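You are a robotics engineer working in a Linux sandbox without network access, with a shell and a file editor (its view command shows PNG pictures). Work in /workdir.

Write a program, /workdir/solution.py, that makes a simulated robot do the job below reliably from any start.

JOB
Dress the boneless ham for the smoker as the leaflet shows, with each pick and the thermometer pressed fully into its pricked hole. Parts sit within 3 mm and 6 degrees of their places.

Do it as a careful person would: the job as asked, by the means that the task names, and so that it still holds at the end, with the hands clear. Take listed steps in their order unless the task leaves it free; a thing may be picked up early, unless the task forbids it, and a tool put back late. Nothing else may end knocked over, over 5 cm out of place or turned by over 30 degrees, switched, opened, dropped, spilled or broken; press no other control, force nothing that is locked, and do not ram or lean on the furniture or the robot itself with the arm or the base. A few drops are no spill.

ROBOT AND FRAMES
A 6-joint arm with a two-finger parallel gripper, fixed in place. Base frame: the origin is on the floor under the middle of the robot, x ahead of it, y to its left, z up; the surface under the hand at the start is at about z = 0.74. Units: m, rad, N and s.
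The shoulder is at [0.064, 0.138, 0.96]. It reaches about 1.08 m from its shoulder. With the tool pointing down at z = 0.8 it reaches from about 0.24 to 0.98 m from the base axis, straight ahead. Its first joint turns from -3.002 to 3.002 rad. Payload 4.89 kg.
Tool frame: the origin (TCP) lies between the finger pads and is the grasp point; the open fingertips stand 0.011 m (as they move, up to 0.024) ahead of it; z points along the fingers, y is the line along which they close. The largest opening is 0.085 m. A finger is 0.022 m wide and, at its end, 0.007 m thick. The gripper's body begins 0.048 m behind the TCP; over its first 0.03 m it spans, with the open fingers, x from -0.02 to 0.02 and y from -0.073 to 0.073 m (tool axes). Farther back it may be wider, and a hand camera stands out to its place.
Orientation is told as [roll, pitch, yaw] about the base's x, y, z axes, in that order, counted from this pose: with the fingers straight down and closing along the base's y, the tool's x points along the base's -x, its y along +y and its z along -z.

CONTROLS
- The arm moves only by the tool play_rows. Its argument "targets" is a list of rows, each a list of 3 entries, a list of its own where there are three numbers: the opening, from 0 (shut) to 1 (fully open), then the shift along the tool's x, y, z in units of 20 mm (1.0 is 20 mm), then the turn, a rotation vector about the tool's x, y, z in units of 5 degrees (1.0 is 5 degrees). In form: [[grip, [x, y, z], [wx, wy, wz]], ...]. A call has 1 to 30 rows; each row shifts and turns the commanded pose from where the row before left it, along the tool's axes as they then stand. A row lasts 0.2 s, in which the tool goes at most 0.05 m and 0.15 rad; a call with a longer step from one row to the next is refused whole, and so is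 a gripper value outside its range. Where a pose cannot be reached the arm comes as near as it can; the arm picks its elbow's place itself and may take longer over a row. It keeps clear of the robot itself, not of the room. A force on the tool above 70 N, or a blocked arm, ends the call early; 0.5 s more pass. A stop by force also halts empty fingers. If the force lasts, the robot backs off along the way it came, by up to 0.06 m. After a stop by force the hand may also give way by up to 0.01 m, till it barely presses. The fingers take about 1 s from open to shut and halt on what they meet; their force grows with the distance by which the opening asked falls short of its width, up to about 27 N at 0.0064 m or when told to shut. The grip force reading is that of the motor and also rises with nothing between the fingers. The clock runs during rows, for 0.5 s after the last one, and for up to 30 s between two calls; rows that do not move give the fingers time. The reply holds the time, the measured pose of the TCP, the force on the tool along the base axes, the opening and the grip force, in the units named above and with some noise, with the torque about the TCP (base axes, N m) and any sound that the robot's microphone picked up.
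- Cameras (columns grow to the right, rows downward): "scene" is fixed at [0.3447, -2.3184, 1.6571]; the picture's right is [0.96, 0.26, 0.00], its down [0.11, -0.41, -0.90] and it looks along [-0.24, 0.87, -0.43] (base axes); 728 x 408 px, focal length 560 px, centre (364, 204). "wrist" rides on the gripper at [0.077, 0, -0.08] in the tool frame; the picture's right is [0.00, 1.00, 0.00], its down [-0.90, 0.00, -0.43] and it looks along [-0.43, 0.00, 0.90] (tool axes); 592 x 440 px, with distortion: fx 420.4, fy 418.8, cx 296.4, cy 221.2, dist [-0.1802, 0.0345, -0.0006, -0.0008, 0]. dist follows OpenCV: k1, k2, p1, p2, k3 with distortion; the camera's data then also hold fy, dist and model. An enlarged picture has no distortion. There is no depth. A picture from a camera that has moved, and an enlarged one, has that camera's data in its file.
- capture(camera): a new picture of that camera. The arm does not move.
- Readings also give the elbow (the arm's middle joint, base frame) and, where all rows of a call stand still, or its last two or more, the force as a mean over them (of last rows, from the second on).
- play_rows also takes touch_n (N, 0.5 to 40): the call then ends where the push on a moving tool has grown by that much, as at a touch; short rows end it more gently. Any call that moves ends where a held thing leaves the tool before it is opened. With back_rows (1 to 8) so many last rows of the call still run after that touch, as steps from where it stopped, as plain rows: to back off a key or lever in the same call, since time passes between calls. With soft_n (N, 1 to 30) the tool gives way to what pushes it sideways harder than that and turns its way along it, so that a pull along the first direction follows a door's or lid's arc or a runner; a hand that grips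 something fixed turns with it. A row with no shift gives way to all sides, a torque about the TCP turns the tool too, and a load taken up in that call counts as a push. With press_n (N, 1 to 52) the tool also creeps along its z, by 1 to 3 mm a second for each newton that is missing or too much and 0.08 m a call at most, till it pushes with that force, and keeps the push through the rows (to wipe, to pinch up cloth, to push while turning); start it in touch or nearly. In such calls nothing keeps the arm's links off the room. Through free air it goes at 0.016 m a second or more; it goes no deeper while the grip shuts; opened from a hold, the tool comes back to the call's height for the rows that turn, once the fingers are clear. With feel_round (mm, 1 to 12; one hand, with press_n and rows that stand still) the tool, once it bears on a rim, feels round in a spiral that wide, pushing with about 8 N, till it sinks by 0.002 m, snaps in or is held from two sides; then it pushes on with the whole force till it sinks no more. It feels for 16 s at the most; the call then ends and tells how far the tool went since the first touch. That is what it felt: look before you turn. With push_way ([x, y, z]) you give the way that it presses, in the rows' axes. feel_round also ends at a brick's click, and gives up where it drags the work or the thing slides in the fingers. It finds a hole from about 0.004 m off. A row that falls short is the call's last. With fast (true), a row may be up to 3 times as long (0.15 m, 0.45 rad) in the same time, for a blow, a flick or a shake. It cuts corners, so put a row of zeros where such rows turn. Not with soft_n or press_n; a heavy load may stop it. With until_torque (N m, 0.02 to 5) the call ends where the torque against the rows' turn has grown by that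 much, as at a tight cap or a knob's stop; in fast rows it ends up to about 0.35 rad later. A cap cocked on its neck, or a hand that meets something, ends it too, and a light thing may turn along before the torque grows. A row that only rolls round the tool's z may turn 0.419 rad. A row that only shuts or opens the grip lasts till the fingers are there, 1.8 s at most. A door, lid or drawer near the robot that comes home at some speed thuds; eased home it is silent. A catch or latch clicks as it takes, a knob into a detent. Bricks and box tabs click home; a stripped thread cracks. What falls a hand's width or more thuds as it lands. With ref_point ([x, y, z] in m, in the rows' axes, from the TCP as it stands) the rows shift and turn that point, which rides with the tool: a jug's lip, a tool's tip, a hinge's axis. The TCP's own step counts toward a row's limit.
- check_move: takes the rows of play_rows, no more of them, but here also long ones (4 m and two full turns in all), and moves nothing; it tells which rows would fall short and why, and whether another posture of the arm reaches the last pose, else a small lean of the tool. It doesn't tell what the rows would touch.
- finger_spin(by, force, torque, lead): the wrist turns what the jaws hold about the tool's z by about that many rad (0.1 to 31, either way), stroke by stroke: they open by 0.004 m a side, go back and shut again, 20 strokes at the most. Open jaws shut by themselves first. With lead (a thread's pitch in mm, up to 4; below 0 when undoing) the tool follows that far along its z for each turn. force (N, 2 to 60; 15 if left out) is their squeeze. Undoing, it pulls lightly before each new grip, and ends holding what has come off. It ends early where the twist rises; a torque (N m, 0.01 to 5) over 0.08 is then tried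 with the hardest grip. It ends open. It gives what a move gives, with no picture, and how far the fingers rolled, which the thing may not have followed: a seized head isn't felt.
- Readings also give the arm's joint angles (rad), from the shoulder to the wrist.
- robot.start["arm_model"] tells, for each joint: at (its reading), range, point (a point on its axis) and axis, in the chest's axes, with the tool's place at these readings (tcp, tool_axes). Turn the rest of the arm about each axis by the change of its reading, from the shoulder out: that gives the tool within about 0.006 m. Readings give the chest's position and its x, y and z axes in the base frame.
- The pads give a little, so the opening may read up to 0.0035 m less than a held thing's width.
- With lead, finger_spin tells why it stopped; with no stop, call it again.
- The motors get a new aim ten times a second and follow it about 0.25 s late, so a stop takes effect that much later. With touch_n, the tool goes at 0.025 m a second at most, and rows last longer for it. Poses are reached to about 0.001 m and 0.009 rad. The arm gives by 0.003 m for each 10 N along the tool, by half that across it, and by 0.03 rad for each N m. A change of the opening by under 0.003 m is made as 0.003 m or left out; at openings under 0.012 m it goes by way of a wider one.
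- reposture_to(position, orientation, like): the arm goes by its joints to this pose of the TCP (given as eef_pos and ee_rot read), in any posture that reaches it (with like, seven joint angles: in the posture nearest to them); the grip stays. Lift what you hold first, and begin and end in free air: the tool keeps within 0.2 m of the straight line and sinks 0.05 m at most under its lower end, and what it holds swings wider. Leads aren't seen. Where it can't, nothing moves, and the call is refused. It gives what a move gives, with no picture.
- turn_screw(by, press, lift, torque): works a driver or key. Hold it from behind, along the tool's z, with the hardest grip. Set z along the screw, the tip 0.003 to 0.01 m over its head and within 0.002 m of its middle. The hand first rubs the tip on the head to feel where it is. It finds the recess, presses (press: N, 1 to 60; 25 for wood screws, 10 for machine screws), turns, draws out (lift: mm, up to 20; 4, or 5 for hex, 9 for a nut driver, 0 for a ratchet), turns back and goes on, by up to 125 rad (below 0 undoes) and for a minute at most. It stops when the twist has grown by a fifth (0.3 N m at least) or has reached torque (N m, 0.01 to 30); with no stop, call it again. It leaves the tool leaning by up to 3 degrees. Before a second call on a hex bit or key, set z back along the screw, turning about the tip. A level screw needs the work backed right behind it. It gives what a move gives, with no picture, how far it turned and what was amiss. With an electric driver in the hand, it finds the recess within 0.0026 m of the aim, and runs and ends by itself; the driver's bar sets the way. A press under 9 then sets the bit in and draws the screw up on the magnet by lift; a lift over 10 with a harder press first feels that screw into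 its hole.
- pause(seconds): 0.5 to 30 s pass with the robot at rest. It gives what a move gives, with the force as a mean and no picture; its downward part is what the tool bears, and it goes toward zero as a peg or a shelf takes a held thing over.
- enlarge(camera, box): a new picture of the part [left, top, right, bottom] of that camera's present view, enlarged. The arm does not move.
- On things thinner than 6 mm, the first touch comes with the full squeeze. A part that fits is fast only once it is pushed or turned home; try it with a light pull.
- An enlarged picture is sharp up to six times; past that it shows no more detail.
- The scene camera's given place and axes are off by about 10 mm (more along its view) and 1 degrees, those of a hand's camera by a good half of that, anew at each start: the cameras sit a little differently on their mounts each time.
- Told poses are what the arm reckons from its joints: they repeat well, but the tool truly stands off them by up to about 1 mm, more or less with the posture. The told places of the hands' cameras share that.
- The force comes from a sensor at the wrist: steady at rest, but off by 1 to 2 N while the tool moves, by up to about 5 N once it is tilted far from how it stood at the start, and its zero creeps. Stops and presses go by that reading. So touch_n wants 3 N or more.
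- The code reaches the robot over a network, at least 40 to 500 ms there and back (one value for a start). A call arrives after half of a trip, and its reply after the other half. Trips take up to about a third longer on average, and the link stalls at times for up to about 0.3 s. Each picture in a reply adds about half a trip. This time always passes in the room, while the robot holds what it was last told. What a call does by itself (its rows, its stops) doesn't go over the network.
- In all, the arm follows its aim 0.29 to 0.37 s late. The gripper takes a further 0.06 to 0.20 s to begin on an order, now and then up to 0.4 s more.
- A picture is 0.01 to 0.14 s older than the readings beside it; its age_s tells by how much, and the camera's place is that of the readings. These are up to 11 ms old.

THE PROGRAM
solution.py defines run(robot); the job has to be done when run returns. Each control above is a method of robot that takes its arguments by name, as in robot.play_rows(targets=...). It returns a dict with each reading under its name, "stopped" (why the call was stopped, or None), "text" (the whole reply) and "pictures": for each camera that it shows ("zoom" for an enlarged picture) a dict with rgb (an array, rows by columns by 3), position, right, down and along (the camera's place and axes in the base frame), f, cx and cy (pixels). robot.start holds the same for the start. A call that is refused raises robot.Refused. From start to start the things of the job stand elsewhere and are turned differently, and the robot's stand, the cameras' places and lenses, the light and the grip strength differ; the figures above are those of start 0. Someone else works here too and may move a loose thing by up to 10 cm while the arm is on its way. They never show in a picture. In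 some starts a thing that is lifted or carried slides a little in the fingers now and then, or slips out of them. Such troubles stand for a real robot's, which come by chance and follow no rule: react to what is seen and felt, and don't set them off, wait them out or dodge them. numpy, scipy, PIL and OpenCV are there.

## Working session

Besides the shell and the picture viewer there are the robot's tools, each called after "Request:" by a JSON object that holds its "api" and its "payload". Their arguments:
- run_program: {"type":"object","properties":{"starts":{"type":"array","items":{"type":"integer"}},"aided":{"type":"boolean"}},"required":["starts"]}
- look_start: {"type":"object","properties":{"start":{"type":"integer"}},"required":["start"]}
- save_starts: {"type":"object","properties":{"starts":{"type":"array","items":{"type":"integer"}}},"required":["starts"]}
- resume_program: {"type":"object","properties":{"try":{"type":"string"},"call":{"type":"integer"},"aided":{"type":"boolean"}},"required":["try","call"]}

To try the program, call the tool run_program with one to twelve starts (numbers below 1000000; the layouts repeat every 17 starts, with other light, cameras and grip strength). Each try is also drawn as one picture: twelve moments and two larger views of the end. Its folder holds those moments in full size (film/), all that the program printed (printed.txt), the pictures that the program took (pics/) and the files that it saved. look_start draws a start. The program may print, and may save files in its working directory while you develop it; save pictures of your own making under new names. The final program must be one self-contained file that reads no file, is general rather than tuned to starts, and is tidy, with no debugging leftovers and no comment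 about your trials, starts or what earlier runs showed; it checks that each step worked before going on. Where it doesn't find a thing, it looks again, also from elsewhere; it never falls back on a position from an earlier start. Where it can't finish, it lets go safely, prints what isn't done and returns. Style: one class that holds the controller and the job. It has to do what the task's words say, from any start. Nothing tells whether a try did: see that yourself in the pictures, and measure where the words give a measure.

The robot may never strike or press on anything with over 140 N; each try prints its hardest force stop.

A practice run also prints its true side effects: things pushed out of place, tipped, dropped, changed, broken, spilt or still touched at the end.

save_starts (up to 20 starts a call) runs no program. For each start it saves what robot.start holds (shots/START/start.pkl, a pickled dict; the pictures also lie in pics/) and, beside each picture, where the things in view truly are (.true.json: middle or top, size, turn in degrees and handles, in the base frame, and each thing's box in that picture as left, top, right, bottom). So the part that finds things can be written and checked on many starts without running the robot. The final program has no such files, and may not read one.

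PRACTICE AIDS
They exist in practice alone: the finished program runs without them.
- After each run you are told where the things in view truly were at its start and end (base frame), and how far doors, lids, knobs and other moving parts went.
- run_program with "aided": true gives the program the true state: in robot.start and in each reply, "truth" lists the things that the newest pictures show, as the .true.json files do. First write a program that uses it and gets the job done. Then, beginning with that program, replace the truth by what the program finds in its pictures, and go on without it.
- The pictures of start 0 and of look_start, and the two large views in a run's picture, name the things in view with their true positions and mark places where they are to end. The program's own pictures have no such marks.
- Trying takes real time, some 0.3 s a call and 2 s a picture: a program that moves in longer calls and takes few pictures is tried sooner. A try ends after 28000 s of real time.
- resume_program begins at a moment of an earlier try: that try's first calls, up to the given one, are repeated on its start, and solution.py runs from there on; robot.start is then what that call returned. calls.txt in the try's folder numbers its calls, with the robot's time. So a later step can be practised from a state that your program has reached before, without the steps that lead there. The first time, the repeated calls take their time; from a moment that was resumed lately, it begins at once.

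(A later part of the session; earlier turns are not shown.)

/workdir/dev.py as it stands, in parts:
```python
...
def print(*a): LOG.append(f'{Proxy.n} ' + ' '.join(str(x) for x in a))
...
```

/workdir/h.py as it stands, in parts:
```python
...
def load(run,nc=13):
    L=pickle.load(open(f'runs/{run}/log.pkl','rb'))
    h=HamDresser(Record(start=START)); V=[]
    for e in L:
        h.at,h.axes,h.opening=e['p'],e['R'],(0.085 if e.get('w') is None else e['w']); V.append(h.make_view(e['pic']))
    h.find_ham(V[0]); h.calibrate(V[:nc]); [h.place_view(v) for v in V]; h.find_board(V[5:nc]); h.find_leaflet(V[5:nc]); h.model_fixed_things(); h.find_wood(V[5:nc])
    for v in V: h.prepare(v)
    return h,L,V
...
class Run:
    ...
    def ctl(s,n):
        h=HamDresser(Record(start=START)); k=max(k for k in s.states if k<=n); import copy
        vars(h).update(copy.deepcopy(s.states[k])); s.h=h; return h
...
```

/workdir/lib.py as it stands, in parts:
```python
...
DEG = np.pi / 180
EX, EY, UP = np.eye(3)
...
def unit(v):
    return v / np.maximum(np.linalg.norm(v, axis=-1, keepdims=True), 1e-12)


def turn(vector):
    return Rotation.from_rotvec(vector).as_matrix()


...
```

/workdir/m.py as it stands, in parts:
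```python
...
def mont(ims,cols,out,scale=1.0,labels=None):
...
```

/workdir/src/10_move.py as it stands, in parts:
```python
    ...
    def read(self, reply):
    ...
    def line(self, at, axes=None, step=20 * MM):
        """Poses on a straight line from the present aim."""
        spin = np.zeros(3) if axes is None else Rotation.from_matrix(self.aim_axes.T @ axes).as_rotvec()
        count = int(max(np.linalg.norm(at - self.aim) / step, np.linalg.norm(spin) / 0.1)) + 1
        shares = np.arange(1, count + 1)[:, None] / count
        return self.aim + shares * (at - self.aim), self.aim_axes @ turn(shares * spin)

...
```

```bash
cd /workdir && cat src/25_parts.py src/30_look.py
```

```text
    # ---------------------------------------------------------------- finding the parts

    def patch_score(self, views, kind, centres):
        """How much the pictures show the colour of a part's head round each centre, and not beyond."""
        inner, outer, hole = {"ring": (25, 45, 4), "cherry": (7.5, 16, None), "kumquat": (7, 19, None),
                              "thermometer": (4, 30, None)}[kind]
        angle = np.linspace(0, 2 * np.pi, 12, endpoint=False)[:, None]
        total, weight = np.zeros(len(centres)), np.zeros(len(centres))
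        for view in views:
            one, two = (EX, EY) if hole else across(unit(centres.mean(0) - view.at))
            circle = (np.cos(angle) * one + np.sin(angle) * two) * MM
            shown = self.visible(view, centres[:, None] + inner * circle + 4 * MM * UP)
            inside = self.sample(view, view.maps[kind], centres[:, None] + inner * circle)
            beyond = self.sample(view, view.maps[kind], centres[:, None] + outer * circle).mean(1)
            if hole:
                beyond = beyond + 0.5 * self.sample(view, view.maps[kind], centres[:, None] + hole * circle).mean(1)
            total += (inside * shown).sum(1) / 12 - 0.7 * beyond * shown.mean(1)
            weight += shown.mean(1)
        return total / (weight + 0.35)

    def all_holes(self):
        return np.vstack([self.holes, self.placed(self.board, RACK_HOLES)])

    def hole_under(self, part):
        """The number of the hole that a pick or the thermometer stands in, if it does."""
        apart = np.linalg.norm((self.all_holes() - part.at)[:, :2], axis=1)
        return int(apart.argmin()) if apart.min() < 6 * MM and part.axis[2] < -0.9 else None

    def unlikeliness(self, kind, centres):
        """Zero for heads that rest on something or stand over a hole, one where none can be."""
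        least, usual = {"ring": (2, 9), "thermometer": (5, 23)}.get(kind, (7, 12))
        local = (centres - [*self.board[:2], self.table]) @ turn(UP * self.board[2])
        gap = np.min([gap_to(solid.planes, centres) for solid in self.solids.values()]
                     + [part_gap(part, centres) + 3 * MM for part in self.home.values()], 0) / MM
        floating = np.clip((gap - usual) * 0.015, 0, 0.4)
        if kind != "ring":
            floating *= np.linalg.norm(centres[:, None, :2] - self.all_holes()[:, :2], axis=-1).min(1) > 7 * MM
        possible = ((np.abs(local[:, 0]) < 0.7) & (local[:, 1] > -0.265) & (local[:, 1] < 0.3) & (gap > least)
                    & (gap < usual + 60))
        return np.where(possible, floating, 1.0)

    def unexplained(self, view, kind, known):
        """The colour map for a kind, without the leaflet's drawings and the known parts of a like colour."""
        image = view.maps[kind] * view.off_leaflet
        for part in known:
            if part.kind == kind or (part.kind, kind) == ("ring", "kumquat"):
                outline = cv2.convexHull(self.project(view, part_skin(part, 8 * MM))[0].astype(np.int32))
                covered = cv2.fillConvexPoly(np.zeros_like(image), outline, 1 if part.kind == kind else 0.45)
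                image = np.maximum(image - cv2.dilate(covered, np.ones((5, 5))), 0)
        return image

    def find_heads(self, views, kind, known, within):
        """Likely centres of rings, fruit or dials with their scores, best first."""
        size = {"ring": 35, "thermometer": 8}.get(kind, 10) * MM
        heights = self.table + np.arange(4, 200, 2) * MM

        def score(centres):
            return self.patch_score(views, kind, centres) - self.unlikeliness(kind, centres)

        seeds = []
        for view in views:
            radius = size * view.focal[0] / (view.at[2] - self.table)
            blobs = cv2.GaussianBlur(self.unexplained(view, kind, known), (0, 0),
                                     radius * (0.75 if kind == "ring" else 0.5))
            blobs += np.linspace(0, 1e-3, blobs.size, dtype=np.float32).reshape(blobs.shape)
            peaks = np.argwhere((blobs == cv2.dilate(blobs, np.ones((int(radius) | 1,) * 2))) & (blobs > 0.2))
            peaks = peaks[np.argsort(-blobs[tuple(peaks.T)])[:14]]
            for ray in self.rays(view, peaks[:, ::-1]) if len(peaks) else []:
                centres = view.at + ray * ((heights - view.at[2]) / min(ray[2], -0.05))[:, None]
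                centres = centres[(self.unlikeliness(kind, centres) < 1) & within(centres)]
                if len(centres):
                    scores = score(centres)
                    seeds.append((centres[scores.argmax()], scores.max()))
        found = [climb(score, at, [size / 4] * 3, self.rng, 100, 4) for at, _ in spaced(seeds, 0.15, 0.7 * size)[:12]]
        return spaced(found, 0.3, (0.9 if kind == "ring" else 1.6) * size)

    def ring_score(self, views, centres, axes):
        """How well rings at these poses lie within the yellow of the pictures."""
        angle = np.linspace(0, 2 * np.pi, 16, endpoint=False)[:, None, None]
        first = unit(np.cross(axes, across(axes[0])[0]))
        circle = np.cos(angle) * first + np.sin(angle) * np.cross(axes, first)
        points = centres + np.concatenate([radius * circle + along * axes for radius, along in
                                           MM * np.array([(33.5, -5), (33.5, 4), (16, -5), (16, 4), (25, 0)])])
        total, weight = np.zeros(len(centres)), np.zeros(len(centres))
        for view in views:
            shown = self.visible(view, points)
            total += (shown * self.sample(view, view.maps["ring"], points)).mean(0)
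            weight += shown.mean(0)
        return total / (weight + 0.05)

    def shaft_score(self, views, kind, centres, axes):
        """How well stripes in the pictures fit the knob and stick, or the dial, stem and probe."""
        stations = [(along, radius) for form, low, high, radius, _ in SHAPES[kind] if form != "ball"
                    for along in np.arange(low + 3 * MM, high - 3 * MM, 4 * MM)]
        *_, length, radius, _ = SHAPES[kind][-1]
        stations = np.array(stations + [(length + 0.5 * MM, radius), (length + 3 * MM, radius)])
        spine = centres[:, None] + stations[:, :1] * axes[:, None]
        total, weight = np.zeros(spine.shape[:2]), np.zeros(spine.shape[:2])
        for view in views:
            side = unit(np.cross(axes, centres - view.at))[:, None]
            shown = self.visible(view, spine)
            one, two = (self.sample(view, view.stripes, spine + way * side * stations[:, 1:] * 0.4)
                        - self.sample(view, view.stripes, spine + way * side * (stations[:, 1:] + 2.5 * MM))
                        for way in (1, -1))
            stripe = np.minimum(one, two) + 0.25 * (one + two)
            total += shown * np.clip(stripe.max(-1) + 0.5 * stripe[..., 0], -0.5, 1)
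            weight += shown
        stripes = total / (weight + 0.5)
        return (stripes[:, :-2].sum(1) - np.maximum(stripes[:, -2:], 0).sum(1)) / (len(stations) - 2)

    def unrest(self, kind, centres, axes):
        """Zero for picks or thermometers that lie on two supports; it grows as they float or sink in."""
        gaps = []
        for form, low, high, radius, _ in SHAPES[kind]:
            whole = form == "ball" or radius > 20 * MM
            along = np.zeros(1) if whole else np.linspace(low + 2 * MM, high - MM, 5)
            spine = centres[:, None] + along[:, None] * axes[:, None]
            gaps.append(gaps_to(self.obstacles(loose=False), spine) - radius)
        first, second, _ = np.sort(gaps, 0)
        return np.clip((np.maximum(-first, second) / MM - 3) * 0.04, 0, 0.6)

    def find_edges(self, view, part, span):
        """Points on a part's outline with their normals, and how far off and how clear the edge is at each."""
        points, normals = part_outline(part, view.at)
        shown = self.visible(view, points + span * normals) & self.visible(view, points - span * normals)
        points, normals = points[shown], normals[shown]
        pixel = self.project(view, part.at)[1] / view.focal[0]
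        width = max(span, 2 * pixel)
        offsets = np.arange(-int(width / pixel * 2) - 1, int(width / pixel * 2) + 2) * pixel / 2
        colours = self.sample(view, view.edges, points[:, None] + offsets[:, None] * normals[:, None])
        slope = (np.linalg.norm(colours[:, 2:] - colours[:, :-2], axis=-1)
                 / (colours[..., 0].mean(1, keepdims=True) + 25))
        peak = (slope[:, 1:-1] >= slope[:, :-2]) & (slope[:, 1:-1] >= slope[:, 2:])
        best = (peak * np.sqrt(slope[:, 1:-1]) * np.exp(-0.7 * (offsets[2:-2] / width) ** 2)).argmax(1)
        before, top, after = (slope[np.arange(len(best)), best + k] for k in range(3))
        fraction = np.clip((after - before) / (4 * top - 2 * after - 2 * before + 1e-9), -1, 1)
        return (points, normals, offsets[best + 2] + fraction * pixel / 2,
                np.clip(top / 0.06 - 0.3, 0, 1) * peak.any(1), np.full(len(points), pixel + 0.2 * MM))

    def fit_edges(self, views, guess, reach=3 * MM, slack=10 * MM, firm=None, jaws=None):
        """The part moved onto its edges in the pictures, with the share of them that fits as its quality.

        It is held firm along one direction if that is given, and may be squashed along the line of the jaws.
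        """
        part = Record(kind=guess.kind, at=guess.at, axis=guess.axis, quality=0.0)
        prior = np.diag(np.array([slack] * 3 + [slack / 0.04] * 2 + [0.1]) ** -2.0)
        if firm is not None:
            prior[:3, :3] += np.outer(firm, firm) / (0.1 * MM) ** 2
        for span in np.r_[reach, reach, reach * 0.6, reach * 0.6, [1.0 * MM] * 3]:
            found = [self.find_edges(view, part, span) for view in views]
            if sum(len(edges[0]) for edges in found) < 20:
                return part
            points, normals, misses, weights, noise = (np.concatenate(x) for x in zip(*found))
            first, second = across(part.axis)
            lever = np.cross(points - part.at, normals)
            squash = 0 * misses if jaws is None else ((points - part.at) @ jaws) * (normals @ jaws)
            rows, misses = np.c_[normals, lever @ first, lever @ second, squash] / noise[:, None], misses / noise
            back = np.cross(part.axis, guess.axis)
            pull = prior @ np.r_[guess.at - part.at, back @ first, back @ second, 0]
            step = np.zeros(6)
            for scale in span / MM * np.array([1.2, 0.7, 0.5]):
                trust = weights / (1 + ((misses - rows @ step) / scale) ** 2) ** 2
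                step = np.linalg.solve(rows.T * trust @ rows + prior, rows.T * trust @ misses + pull)
            part.at, part.axis = part.at + step[:3], turn(step[3] * first + step[4] * second) @ part.axis
        part.quality = float(np.mean(weights * (np.abs(misses - rows @ step) < 0.8)))
        return part

    def pose_guesses(self, views, kind, centre):
        """Rough poses of the part whose head is near this centre."""
        if kind == "ring":
            poses = [climb(lambda x: self.ring_score(views, x[:, :3], unit(np.c_[x[:, 3:], -np.ones(len(x))])),
                           [*centre, 0, 0], [4 * MM] * 3 + [lean] * 2, self.rng, 200)[0] for lean in (0.1, 0.6)]
            return [(centre, -UP)] + [(x[:3], unit(np.r_[x[3:], -1])) for x in poses]

        def score(x):
            axes = heading(x[:, 3], x[:, 4])
            return self.shaft_score(views, kind, x[:, :3], axes) - self.unrest(kind, x[:, :3], axes)

        slack, tries, count, rounds = (5 * MM, 4, 300, 6) if kind == "thermometer" else (MM, 2, 150, 3)
        yaw, dip, back = box_corners([np.arange(0, 360, 3) * DEG, np.arange(-33, 40, 6) * DEG,
                                      (0, 0.015, 0.03) if kind == "thermometer" else (0,)]).T
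        poses = np.c_[centre - back[:, None] * heading(yaw, dip), yaw, dip]
        scores = score(poses)
        guesses = []
        for _ in range(tries):
            best = scores.argmax()
            x, _ = climb(score, poses[best], [slack] * 3 + [4 * DEG, 5 * DEG], self.rng, count, rounds)
            guesses.append((x[:3] if kind == "thermometer" else centre, heading(*x[3:])))
            scores[(np.cos(yaw - yaw[best]) > 0.94) & (back == back[best])] = -1
        for hole in self.all_holes():
            if np.linalg.norm((centre - hole)[:2]) < 6 * MM + 2 * slack and centre[2] > hole[2]:
                guesses.append((np.r_[hole[:2], centre[2]], -UP))
        return guesses

    def fit_part(self, views, kind, centre):
        """The best fitting pose of the part whose head is near this centre."""
        round_about = centre + 8 * MM * UP + box_corners([(-0.02, 0, 0.02), (-0.02, 0, 0.02), (0,)])
        views = sorted((view for view in views if self.visible(view, round_about).any()),
                       key=lambda view: np.linalg.norm(view.at - centre))[:5]
        known = [part for part in self.loose if part.kind == kind and overlaps(part, kind, centre)]
        guesses = [Record(kind=kind, at=at, axis=axis) for at, axis in self.pose_guesses(views, kind, centre)]
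        fits = [self.fit_edges(views, guess) for guess in guesses + known]
        for part in fits:
            pose = part.at[None], part.axis[None]
            if kind == "ring":
                bonus = self.ring_score(views, *pose)[0] - 0.5
            elif self.hole_under(part) is not None:
                bonus = part.quality - 0.45
            else:
                bonus = 0.5 * self.shaft_score(views, kind, *pose)[0] - self.unrest(kind, *pose)[0]
            part.merit = part.quality + bonus
        return max(fits, key=lambda part: part.merit)

    def find_parts(self, views, middle=None):
        """The parts that these pictures show, near this middle or anywhere, and that are not yet home."""
        def within(centres):
            return middle is None or np.linalg.norm(centres - middle, axis=-1) < 0.14

        parts = []
        for kind, holes in STEPS:
            wanted, found = len(self.missing(kind, holes)), []
            for at, score in self.find_heads(views, kind, [*self.home.values(), *parts], within) if wanted else []:
                others = [*self.home.values(), *parts, *found]
                if sum(part.merit > 1.25 for part in found) < wanted and not any(overlaps(p, kind, at) for p in others):
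                    part = self.fit_part(views, kind, at)
                    part.merit += 0.5 * score
                    if part.merit > 0.88 and not any(overlaps(other, kind, part.at) for other in others):
                        found.append(part)
            parts += sorted(found, key=lambda part: -part.merit)[:wanted]
        return parts

    # ---------------------------------------------------------------- looking round

    def picture(self):
        """A picture from the hand's camera; further moves count from the pose that it gives."""
        view = self.make_view(self.robot.capture(camera="wrist")["pictures"]["wrist"])
        self.aim, self.aim_axes = self.at, self.axes
        if self.wood is not None:
            self.aim, self.aim_axes = view.tool_at, view.tool_axes
            self.prepare(view)
        return view

    def look(self, target, offset, roll=None):
        """A picture of a point from this offset, or from the nearest side that the arm can get to."""
        roll = np.clip(self.roll_of(self.aim, self.aim_axes), -2, 2) if roll is None else roll
        spins = turn(np.arange(0, 360, 10)[:, None] * DEG * UP)
        outward = (target + offset - self.arm.pivot) * [1, 1, 0]
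        easier = unit(outward) * np.sign(0.55 - np.linalg.norm(outward)) + 0.3 * UP
        for pull in np.arange(0, 0.4, 0.025):
            eye = target + offset + pull * easier
            along = unit(target - eye)
            axes = np.array([*across(along), along]).T @ spins @ LENS_AXES.T
            at = eye - axes @ LENS
            cost = 3 * np.arccos(-axes[:, 2, 2]) ** 2 + np.abs(self.roll_of(at, axes) - roll)
            for best in np.argsort(cost):
                pose = at[best:best + 1], axes[best:best + 1]
                if self.reachable(at[best] + [[0, 0, 0], [0, 0, 0.03]], axes[best]).all() and self.clearance(*pose)[0] > 28 * MM:
                    self.travel(at[best], axes[best])
                    return self.picture()
        raise Trouble("there is no place to look from")

    def search_ham(self):
        """Looks down along arcs round the arm's foot, from the start outward, till the ham shows."""
        start = bearing(self.at - self.arm.pivot)
        for far, turned in itertools.product((0.6, 0.8, 0.4), np.array([0, 30, -30, 60, -60, 90, -90]) * DEG):
            spot = np.r_[(self.arm.pivot + far * heading(start + turned))[:2], TABLE_HEIGHT]
            view = self.look(spot, 0.53 * UP, roll=0)
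            if self.find_ham(view):
                return view
        raise Trouble("the ham is not to be seen")

    def on_board(self, x, y, z=0.0):
        return self.placed(self.board, np.array([[x, y, z]]))[0]

    def find_work_place(self):
        """Finds the ham, calibrates the camera on it, and finds the board, the leaflet and the parts."""
        views = [self.search_ham()]
        self.table = TABLE_HEIGHT
        self.board = np.r_[self.ham.at[:2], self.ham.yaw]
        self.leaflet = np.r_[self.on_board(0, 0.17)[:2], self.ham.yaw]
        self.model_fixed_things()
        axes = turn(UP * self.ham.yaw)
        for attempt in range(3):
            for offset, roll in [((0, 0.03, 0.24), 0), ((0.07, -0.03, 0.23), -1.5), ((-0.07, -0.03, 0.23), 1.5),
                                 ((0, -0.16, 0.2), 0)]:
                views.append(self.look(self.ham.at, axes @ offset + 0.03 * attempt * UP, roll))
            wide = self.survey_views(attempt)
            views += wide
            if self.calibrate(views):
                for view in views:
                    self.place_view(view)
                if self.find_board(wide) > 0.3:
                    break
        else:
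            raise Trouble("the ham's holes and the racks can't be made out")
        self.find_leaflet(wide)
        self.model_fixed_things()
        self.find_wood(wide)
        self.loose = self.find_parts([self.prepare(view) for view in views[1:]])

    def survey_views(self, variant):
        """Pictures that cover the board and the table round it; each variant has them from other places."""
        shift, lean = (0.07 * heading(self.board[2] + k * variant) * min(variant, 1) for k in (2.4, 4.0))
        views = []
        for x, y, from_x, from_y in [(-0.3, -0.07, 0, -0.03), (-0.3, 0.07, -0.03, 0.03), (0.1, 0.07, 0.05, 0.02),
                                     (0.2275, 0.06, 0, 0.04), (0.42, 0.05, 0.02, 0), (0.42, -0.1, 0.03, -0.02),
                                     (0.2275, -0.09, 0, -0.04), (0.05, -0.12, 0.05, -0.06)]:
            offset = turn(UP * self.board[2]) @ [from_x, from_y, 0.42]
            views.append(self.look(self.on_board(x, y) + shift, offset + lean, roll=0))
        return views

    def survey(self):
        self.surveys += 1
        self.loose = self.find_parts(self.survey_views(self.surveys))

    def close_views(self, part, count):
        """Pictures of a part from sides that lie well apart and that nothing fixed hides it from."""
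        skin = part_skin(part, 6 * MM)
        ways = heading(*box_corners([self.board[2] + np.arange(0, 360, 30) * DEG, np.array([-80, -68, -56]) * DEG]).T)
        middle = (part.at + part_tip(part)) / 2
        worth = []
        for eye in middle + 0.24 * ways:
            rays = (skin - eye).astype(np.float32)
            hidden = np.min([ray_entry(solid.planes, eye, rays) for solid in self.solids.values()], 0) < 0.985
            far = np.linalg.norm((eye - self.arm.pivot)[:2])
            worth.append(1 - hidden.mean() - 2 * max(abs(far - 0.55) - 0.17, 0))
        worth = np.array(worth) + 0.03 * self.rng.random(len(ways))
        views = []
        for _ in range(count):
            views.append(self.look(middle, 0.24 * ways[worth.argmax()]))
            worth -= 0.7 * np.maximum(1 - np.linalg.norm(ways - unit(views[-1].at - middle), axis=1) / 0.75, 0)
        return views

    def examine(self, part):
        """Looks closely at a loose part and its neighbours; gives the part as it now lies, and the pictures."""
        views = self.close_views(part, 3)
        found = self.find_parts(views, part.at)
        unseen = [other for other in self.loose if np.linalg.norm(other.at - part.at) > 0.03
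                  and not any(overlaps(new, other.kind, other.at) for new in found)
                  and self.may_be_there(views, other)]
        self.loose = []
        for kind, holes in STEPS:
            self.loose += [other for other in found + unseen if other.kind == kind][:len(self.missing(kind, holes))]
        same = [new for new in found if new.kind == part.kind]
        if not same:
            raise Trouble(f"the {part.kind} is no longer there")
        return min(same, key=lambda new: np.linalg.norm(new.at - part.at)), views

    def may_be_there(self, views, part):
        """False where the pictures show a part's place well, and it is empty."""
        showing = [view for view in views if self.visible(view, part_skin(part, 8 * MM)).mean() > 0.6]
        return len(showing) < 2 or self.fit_edges(showing, part, 2 * MM, 2 * MM).quality > 0.3

    def measure_held(self, slack):
        """Finds from a picture how the held part now sits between the jaws; gives the quality of the fit."""
        view = self.picture()
        kind, (ahead, jaws, way) = self.held.kind, view.tool_axes.T
        part = moved(self.held, view.tool_at, view.tool_axes)
        sight = unit(part.at - view.at)
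        spread = slack * np.array([1, 1, 40, 20] if kind in PICKS else [1, 1, 12, 6])

        def poses(x):
            return (part.at + x[:, :1] * ahead + x[:, 1:2] * way,
                    turn(x[:, 2:3] * jaws + x[:, 3:] * np.cross(jaws, part.axis)) @ part.axis)

        def score(x):
            centres, axes = poses(x)
            if kind == "ring":
                fit = self.ring_score([view], centres, axes)
            else:
                fit = self.shaft_score([view], kind, centres, axes) + (kind in PICKS) * self.patch_score([view], kind, centres)
            return fit - 0.01 * ((x / spread) ** 2).sum(1)

        (at,), (axis,) = poses(climb(score, np.zeros(4), spread, self.rng, 400)[0][None])
        guesses = [part, Record(kind=kind, at=at - sight * ((at - part.at) @ sight), axis=axis)]
        best = max((self.fit_edges([view], guess, 1.6 * MM, 2 * MM, sight, jaws) for guess in guesses),
                   key=lambda fit: fit.quality)
        if np.linalg.norm(best.at - part.at) > 1.5 * MM:
            best = self.fit_edges([view], best, MM, 2 * MM, jaws=jaws)
        self.held = moved(best, -view.tool_at @ view.tool_axes, view.tool_axes.T)
        return best.quality

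    def find_released(self, part, hole):
        """Where the part just let go at this hole has come to rest."""
        view = self.picture()
        heights = [0] if part.kind == "ring" else np.arange(0, part.at[2] - self.holes[hole, 2] - SEAT[part.kind], 4 * MM)
        fits = [self.fit_edges([view], Record(kind=part.kind, at=self.holes[hole] + (SEAT[part.kind] + height) * UP, axis=-UP),
                               2.5 * MM, 3 * MM, UP if part.kind == "ring" else unit((part.at - view.at) * [1, 1, 0]))
                for height in heights]
        best = max(fits, key=lambda fit: fit.quality)
        if best.quality > 0.5 and self.hole_reached(best, [hole]) is not None:
            self.loose.append(best)
            return best
        self.loose.append(part)
        return self.examine(part)[0]

    def inspect(self):
        """Checks in two pictures that all that was placed is still so; what is not counts as loose again."""
        self.asked = WIDEST
        views = [self.look(self.ham.at, turn(UP * self.ham.yaw) @ [x, -0.04, 0.25]) for x in (-0.09, 0.09)]
        for (kind, hole), part in list(self.home.items()):
            fit = self.fit_edges(views, part, 2 * MM, 3 * MM)
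            off = fit.at - self.holes[hole] - SEAT[kind] * UP
            if fit.quality < 0.35 or np.linalg.norm(off[:2]) > 2.5 * MM or abs(off[2]) > 3.5 * MM:
                del self.home[kind, hole]
                self.loose.append(part)
```

View /workdir/runs/014_start8/film.png

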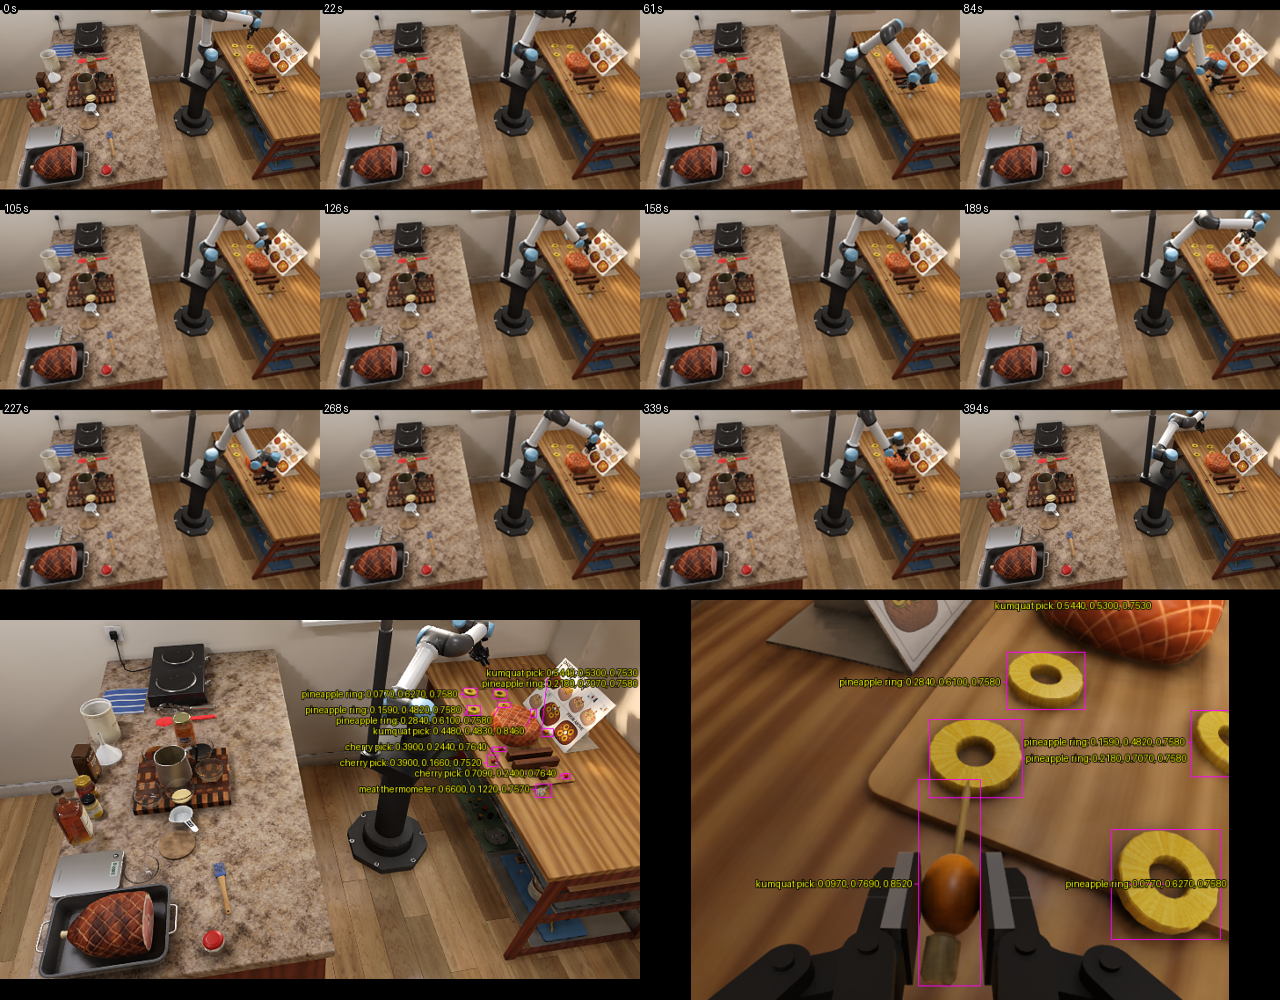

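```bash
cd /workdir && export OMP_NUM_THREADS=1 && ls shots/ shots/11 shots/11/pics; cat m.py; python - <<'E'
from h import *
import json
ims=[]
for n in range(17):
    s=pickle.load(open(f'shots/{n}/start.pkl','rb')); p=s['pictures']['scene']
    T=json.load(open(f'shots/{n}/pics/000_scene.true.json'))
    T=T if isinstance(T,list) else T.get('things',T)
    b=[t for t in T if 'board' in t['name']]
    print(n,np.round(p['position'],2),b[0]['centre'] if b else None, b[0].get('turn',b[0].get('yaw')) if b else None)
    ims.append(p['rgb'])
print(b)
E
```

```text
shots/:
0
1
10
11
12
13
14
15
16
2
3
4
5
6
7
8
9

shots/11:
pics
start.pkl

shots/11/pics:
000_scene.json
000_scene.png
000_scene.true.json
000_wrist.json
000_wrist.png
000_wrist.true.json
import sys, pickle, numpy as np, cv2
from PIL import Image
def mont(ims,cols,out,scale=1.0,labels=None):
    h=max(i.shape[0] for i in ims); w=max(i.shape[1] for i in ims)
    L=[]
    for k,i in enumerate(ims):
        z=np.zeros((h,w,3),np.uint8); z[:i.shape[0],:i.shape[1]]=i
        cv2.putText(z,str(labels[k] if labels else k),(4,20),0,0.6,(0,255,255),2); L.append(z)
    while len(L)%cols: L.append(L[0]*0)
    M=np.vstack([np.hstack(L[i:i+cols]) for i in range(0,len(L),cols)])
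    if scale!=1: M=cv2.resize(M,None,fx=scale,fy=scale,interpolation=cv2.INTER_AREA if scale<1 else cv2.INTER_CUBIC)
    Image.fromarray(M).save(out)
0 [ 0.3 -2.3  1.7] [0.422, 0.387, 0.773] -45.0
1 [ 0.7 -1.8  1.8] [0.493, 0.316, 0.773] -45.0
2 [ 0.6 -1.5  2.1] None None
3 [ 0.4 -1.9  2.2] [0.528, 0.493, 0.773] -45.0
4 [ 0.8 -1.1  2.2] [0.387, 0.422, 0.773] -45.0
5 [ 0.5 -1.2  2.3] [0.387, 0.493, 0.773] -45.0
6 [ 0.2 -1.8  1.9] [0.387, 0.351, 0.773] -45.0
7 [ 0.7 -1.5  2.1] None None
8 [ 0.7 -1.7  2.3] [0.387, 0.422, 0.773] -45.0
9 [ 0.9 -1.9  2.2] None None
10 [ 1.  -1.1  2.1] None None
11 [ 1.  -1.3  2.1] None None
12 [ 1.1 -1.   2.1] [0.387, 0.422, 0.773] -45.0
13 [ 0.5 -1.4  2.1] None None
14 [ 0.3 -1.8  1.9] None None
15 [ 0.5 -1.8  1.8] [0.422, 0.387, 0.773] -45.0
16 [ 0.8 -1.1  2.3] [0.564, 0.457, 0.773] -45.0
[{'name': 'carving board', 'centre': [0.564, 0.457, 0.773], 'size': [0.76, 0.3, 0.066], 'yaw': -45.0, 'tilt': 0, 'foot_top_z': [0.74, 0.806], 'box': [529, 115, 620, 238]}]
```

```bash
cd /workdir && export OMP_NUM_THREADS=1 && cat > t16.py <<'E'
from h import *
import json
ims=[];lab=[]
B={0:(.422,.387),1:(.493,.316),3:(.528,.493),4:(.387,.422),5:(.387,.493),6:(.387,.351),8:(.387,.422),12:(.387,.422),15:(.422,.387),16:(.564,.457),2:(.351,.387)}
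r=Run('014_start11'); h=r.ctl(28); B[11]=h.board[:2]; print(h.board)
for n,b in B.items():
    s=pickle.load(open(f'shots/{n}/start.pkl','rb')); p=s['pictures']['scene']
    X,Y=np.meshgrid(np.arange(-1.0,0.7,0.004),np.arange(0.8,-0.6,-0.004))
    c=np.sqrt(.5); P=np.stack([b[0]+c*X+c*Y,b[1]-c*X+c*Y,0*X+0.74],-1)-p['position']
    u=P@p['right']/(P@p['along'])*p['f']+p['cx']; v=P@p['down']/(P@p['along'])*p['f']+p['cy']
    im=cv2.remap(p['rgb'],u.astype(np.float32),v.astype(np.float32),cv2.INTER_LINEAR)
    for x in (-.8,-.6,-.38,.38): cv2.line(im,(int((x+1)/.004),0),(int((x+1)/.004),350),(0,255,0),1)
    for y in (-.15,.15): cv2.line(im,(0,int((.8-y)/.004)),(425,int((.8-y)/.004)),(0,255,0),1)
    ims.append(im); lab.append(n)
mont(ims,4,'tmp/a.png',labels=lab)
E
python t16.py
```

```text
[ 0.5  0.4 -0.8]
```

View /workdir/tmp/a.png

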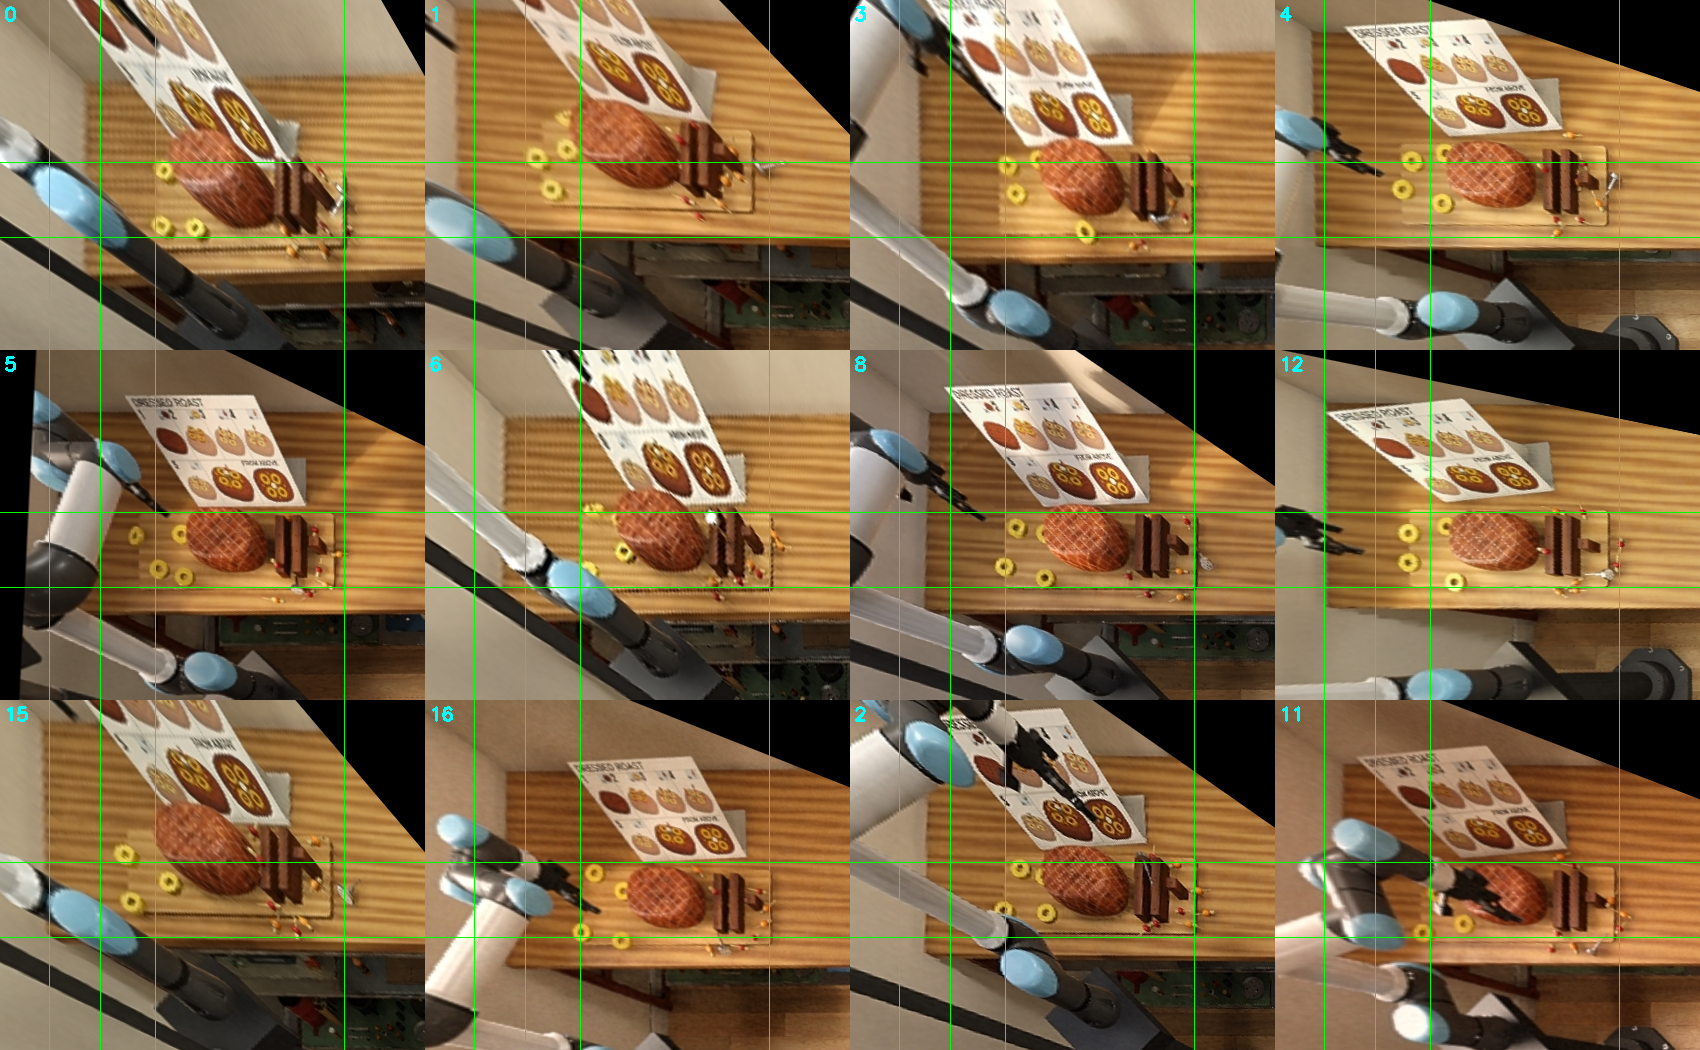

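```bash
cd /workdir && export OMP_NUM_THREADS=1 && cat > t17.py <<'E'
from h import *
np.set_printoptions(precision=3)
for name in ('014_start11','014_start8'):
    r=Run(name); h=r.ctl(10000)
    L=open(f'runs/{name}/calls.txt').read().split('\n'); print(L[-4][:300])
ims=[]
for n in (11,16,0,6):
    s=pickle.load(open(f'shots/{n}/start.pkl','rb')); ims.append(s['pictures']['scene']['rgb'])
mont(ims,2,'tmp/a.png',labels=[11,16,0,6],scale=1.25)
E
python t17.py; ls runs/014_start11 runs/014_start11/film; tail -c 600 runs/014_start11/calls.txt
```

```text
79 165.6 s play_rows
177 390.7 s play_rows
runs/014_start11:
calls.txt
film
film.png
log.pkl
log.txt
pics
printed.txt
solution.py

runs/014_start11/film:
00_0s.png
01_12s.png
02_24s.png
03_35s.png
04_63s.png
05_80s.png
06_93s.png
07_106s.png
08_120s.png
09_134s.png
10_152s.png
11_168s.png
.3 s play_rows
53 118.9 s play_rows
54 120.3 s play_rows
55 121.6 s play_rows
56 124.0 s play_rows
57 125.3 s play_rows
58 126.6 s play_rows
59 129.0 s play_rows
60 130.3 s play_rows
61 131.6 s play_rows
62 134.3 s play_rows
63 135.6 s play_rows
64 137.2 s play_rows
65 140.0 s play_rows
66 141.3 s play_rows
67 142.9 s play_rows
68 144.0 s pause
69 146.3 s play_rows
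70 152.3 s play_rows
71 153.4 s pause
72 155.8 s play_rows
73 157.3 s play_rows
74 158.4 s pause
75 160.2 s play_rows
76 161.3 s pause
77 162.9 s play_rows
78 164.0 s pause
79 165.6 s play_rows
80 166.7 s pause
81 168.3 s play_rows
```

View /workdir/tmp/a.png

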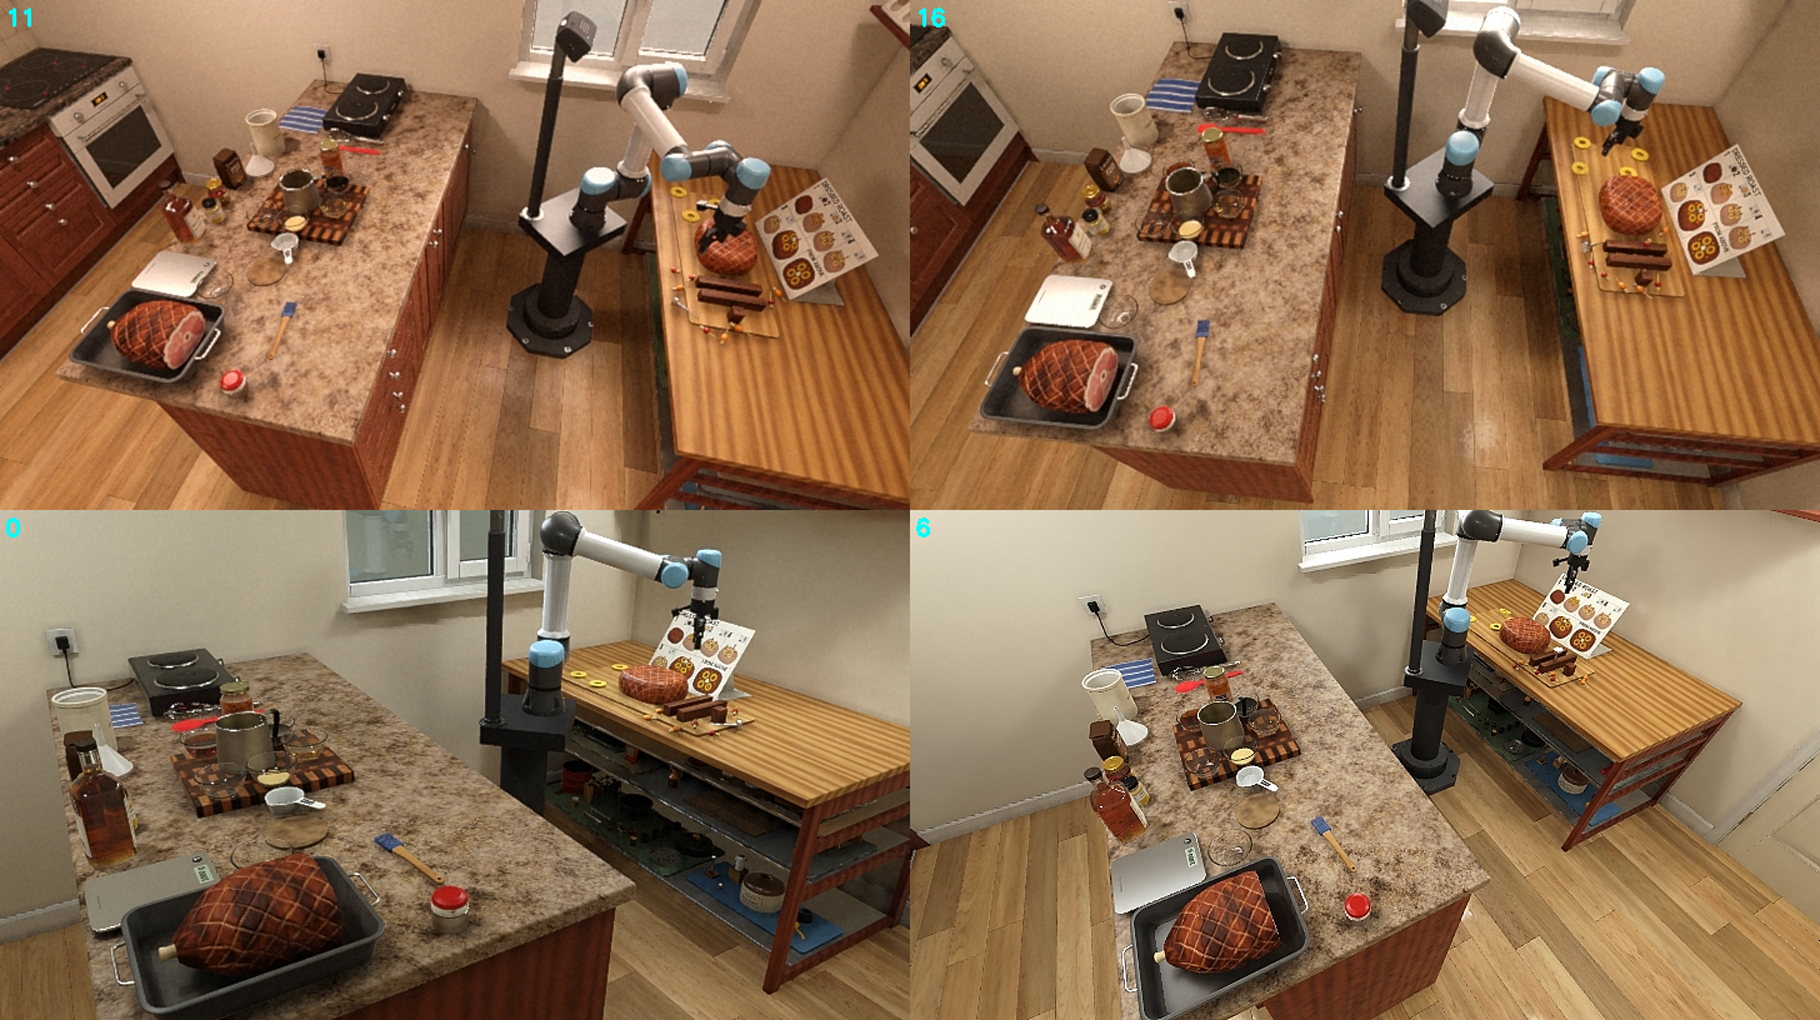

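```bash
cd /workdir && export OMP_NUM_THREADS=1 && python - <<'E'
from m import *
ims=[np.array(Image.open(f).convert('RGB')) for f in ('runs/014_start11/film/11_168s.png','runs/014_start11/film/10_152s.png','runs/014_start8/film/11_394s.png')]
print([i.shape for i in ims])
mont([i[0:200,330:640] for i in ims],2,'tmp/a.png',scale=2.5)
E
cat runs/014_start11/printed.txt | tail -5; python - <<'E'
import pickle,numpy as np
s=pickle.load(open('/workdir/shots/11/start.pkl','rb')); print(s['chest position'],s['elbow'],s['eef_pos']); print(s['arm_model'])
E
```

```text
[(400, 640, 3), (400, 640, 3), (400, 640, 3)]
[-0.0001, 0.0, 0.9601] [0.0559, 0.0089, 1.3849] [0.5595, -0.0359, 1.098]
{'at': [-0.34226, -0.01588, 0.0, 1.70152, 1.68564, 1.57132, -0.34278], 'range': [[-2.96706, 2.96706], [-1.65806, 1.95477], [0.0, 0.0], [0.03491, 2.86234], [-1.15192, 4.76475], [-2.96706, 2.96706], [-3.05433, 3.05433]], 'point': [[0.06, 0.0, 0.0], [0.1063, 0.13, 0.0], [0.1063, 0.13, 0.0], [0.056, 0.0088, 0.4249], [0.4228, -0.1219, 0.38], [0.4655, -0.0022, 0.38], [0.5596, -0.0359, 0.28]], 'axis': [[0.0, 0.0, 1.0], [0.3357, 0.942, 0.0], [0.0, 0.0, 0.0], [0.3357, 0.942, 0.0], [-0.3357, -0.942, 0.0], [-0.942, 0.3357, 0.0], [-0.0002, -0.0005, -1.0]], 'slides': [False, False, False, False, False, False, False], 'tcp': [0.5596, -0.0359, 0.138], 'tool_axes': [[-1.0, -0.0004, 0.0002], [-0.0004, 1.0, -0.0005], [-0.0002, -0.0005, -1.0]]}
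```

View /workdir/tmp/a.png

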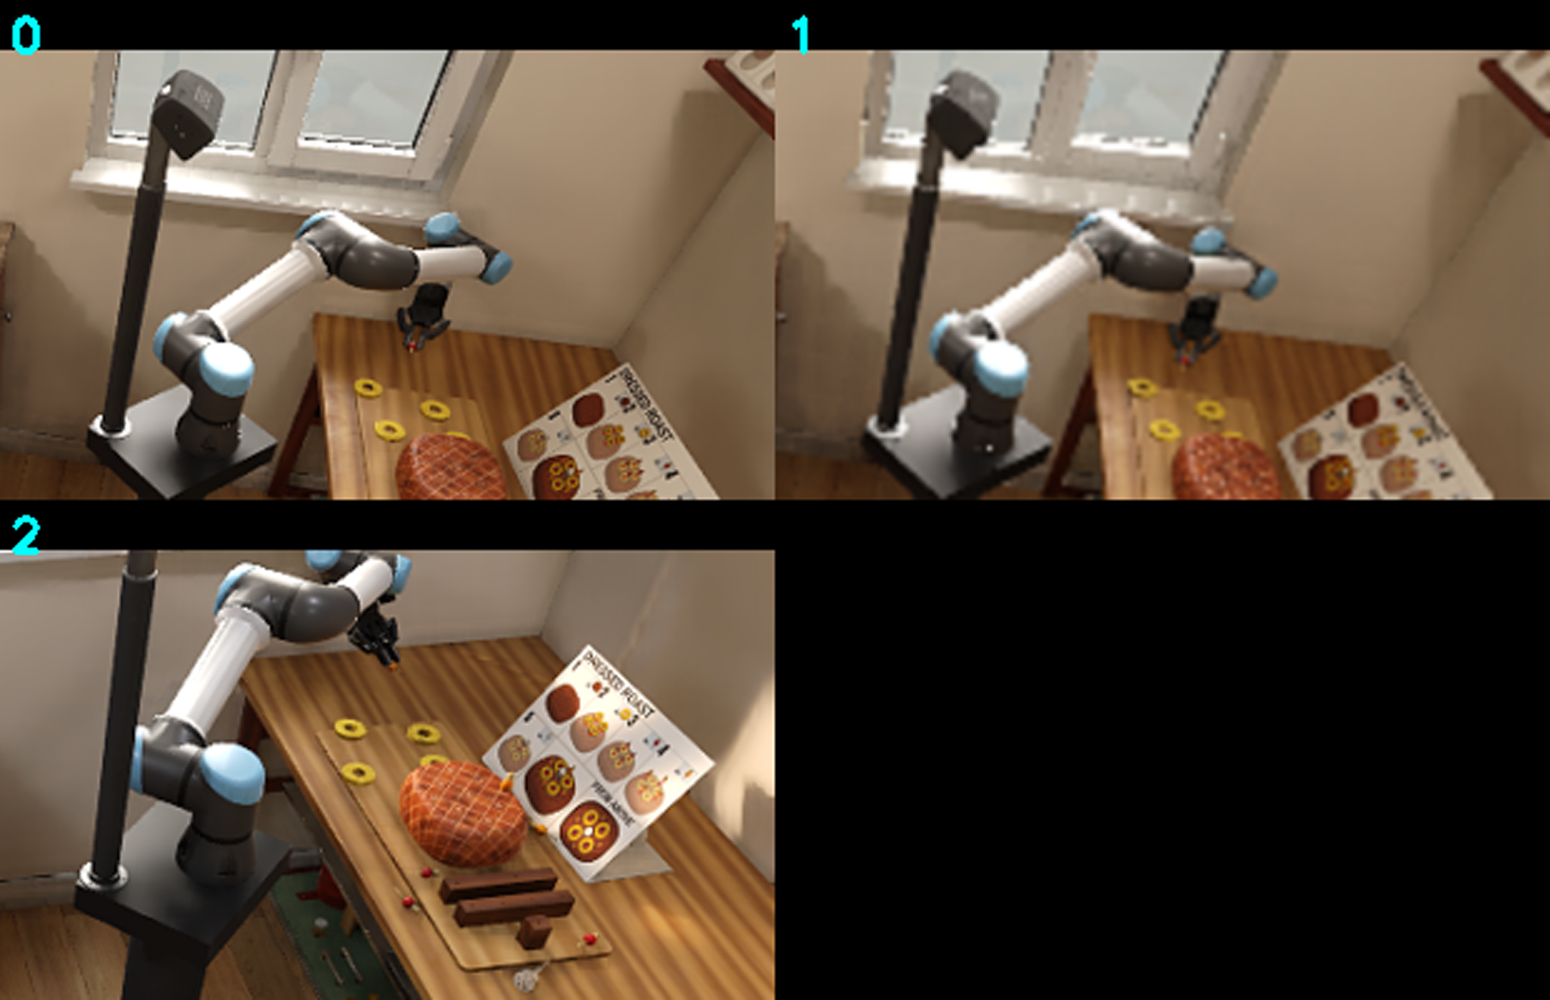

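```bash
cd /workdir && export OMP_NUM_THREADS=1 && cat > t17.py <<'E'
from h import *
np.set_printoptions(precision=3)
B={0:(.422,.387),1:(.493,.316),3:(.528,.493),4:(.387,.422),5:(.387,.493),6:(.387,.351),8:(.387,.422),12:(.387,.422),15:(.422,.387),16:(.564,.457),2:(.351,.387)}
r=Run('014_start11'); h=r.ctl(28); B[11]=h.board[:2]; print(h.board)
Rb=turn(UP*-45*DEG)
def ray(n,u,v):
    p=pickle.load(open(f'shots/{n}/start.pkl','rb'))['pictures']['scene']
    d=np.array(p['along'])+(u-p['cx'])/p['f']*np.array(p['right'])+(v-p['cy'])/p['f']*np.array(p['down'])
    return (np.array(p['position'])-[*B[n],0])@Rb, unit(d)@Rb
def tri(L):
    A=np.zeros((3,3));b=np.zeros(3)
    for e in L:
        o,d=ray(*e); M=np.eye(3)-np.outer(d,d); A+=M; b+=M@o
    x=np.linalg.solve(A,b); return x,[round(np.linalg.norm(np.cross(x-ray(*e)[0],ray(*e)[1])),3) for e in L]
print('sill left',tri([(11,408,58),(0,274,78),(6,310,46),(16,390,24)]))
for e in [(11,582,78),(16,576,34),(11,408,58),(0,274,78),(6,310,46),(16,390,24)]:
    o,d=ray(*e); print(e,[o+d*(x-o[0])/d[0] for x in (-0.62,-0.7)])
print('shelf')
for e in [(11,697,3),(11,727,35),(6,682,0),(6,727,10)]:
    o,d=ray(*e); print(e,[o+d*(y-o[1])/d[1] for y in (0.25,0.35,0.5)])
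ims=[pickle.load(open(f'shots/{n}/start.pkl','rb'))['pictures']['scene']['rgb'][:200,428:] for n in range(17)]
mont(ims,6,'tmp/a.png')
E
python t17.py
```

```text
[ 0.458  0.351 -0.785]
sill left (array([-0.715, -0.986,  1.05 ]), [np.float64(0.027), np.float64(0.011), np.float64(0.008), np.float64(0.036)])
(11, 582, 78) [array([-0.62 , -0.024,  1.11 ]), array([-0.7  ,  0.004,  1.071])]
(16, 576, 34) [array([-0.62 , -0.015,  1.07 ]), array([-0.7  ,  0.022,  1.021])]
(11, 408, 58) [array([-0.62 , -0.974,  1.126]), array([-0.7  , -0.981,  1.088])]
(0, 274, 78) [array([-0.62 , -1.033,  1.071]), array([-0.7  , -1.003,  1.052])]
(6, 310, 46) [array([-0.62 , -1.016,  1.097]), array([-0.7  , -0.991,  1.065])]
(16, 390, 24) [array([-0.62 , -0.975,  1.068]), array([-0.7  , -0.977,  1.019])]
shelf
(11, 697, 3) [array([-0.502,  0.25 ,  1.548]), array([-0.699,  0.35 ,  1.49 ]), array([-0.996,  0.5  ,  1.403])]
(11, 727, 35) [array([-0.188,  0.25 ,  1.54 ]), array([-0.355,  0.35 ,  1.481]), array([-0.605,  0.5  ,  1.393])]
(6, 682, 0) [array([0.618, 0.25 , 1.491]), array([0.576, 0.35 , 1.469]), array([0.512, 0.5  , 1.436])]
(6, 727, 10) [array([0.784, 0.25 , 1.496]), array([0.751, 0.35 , 1.474]), array([0.7  , 0.5  , 1.442])]
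```

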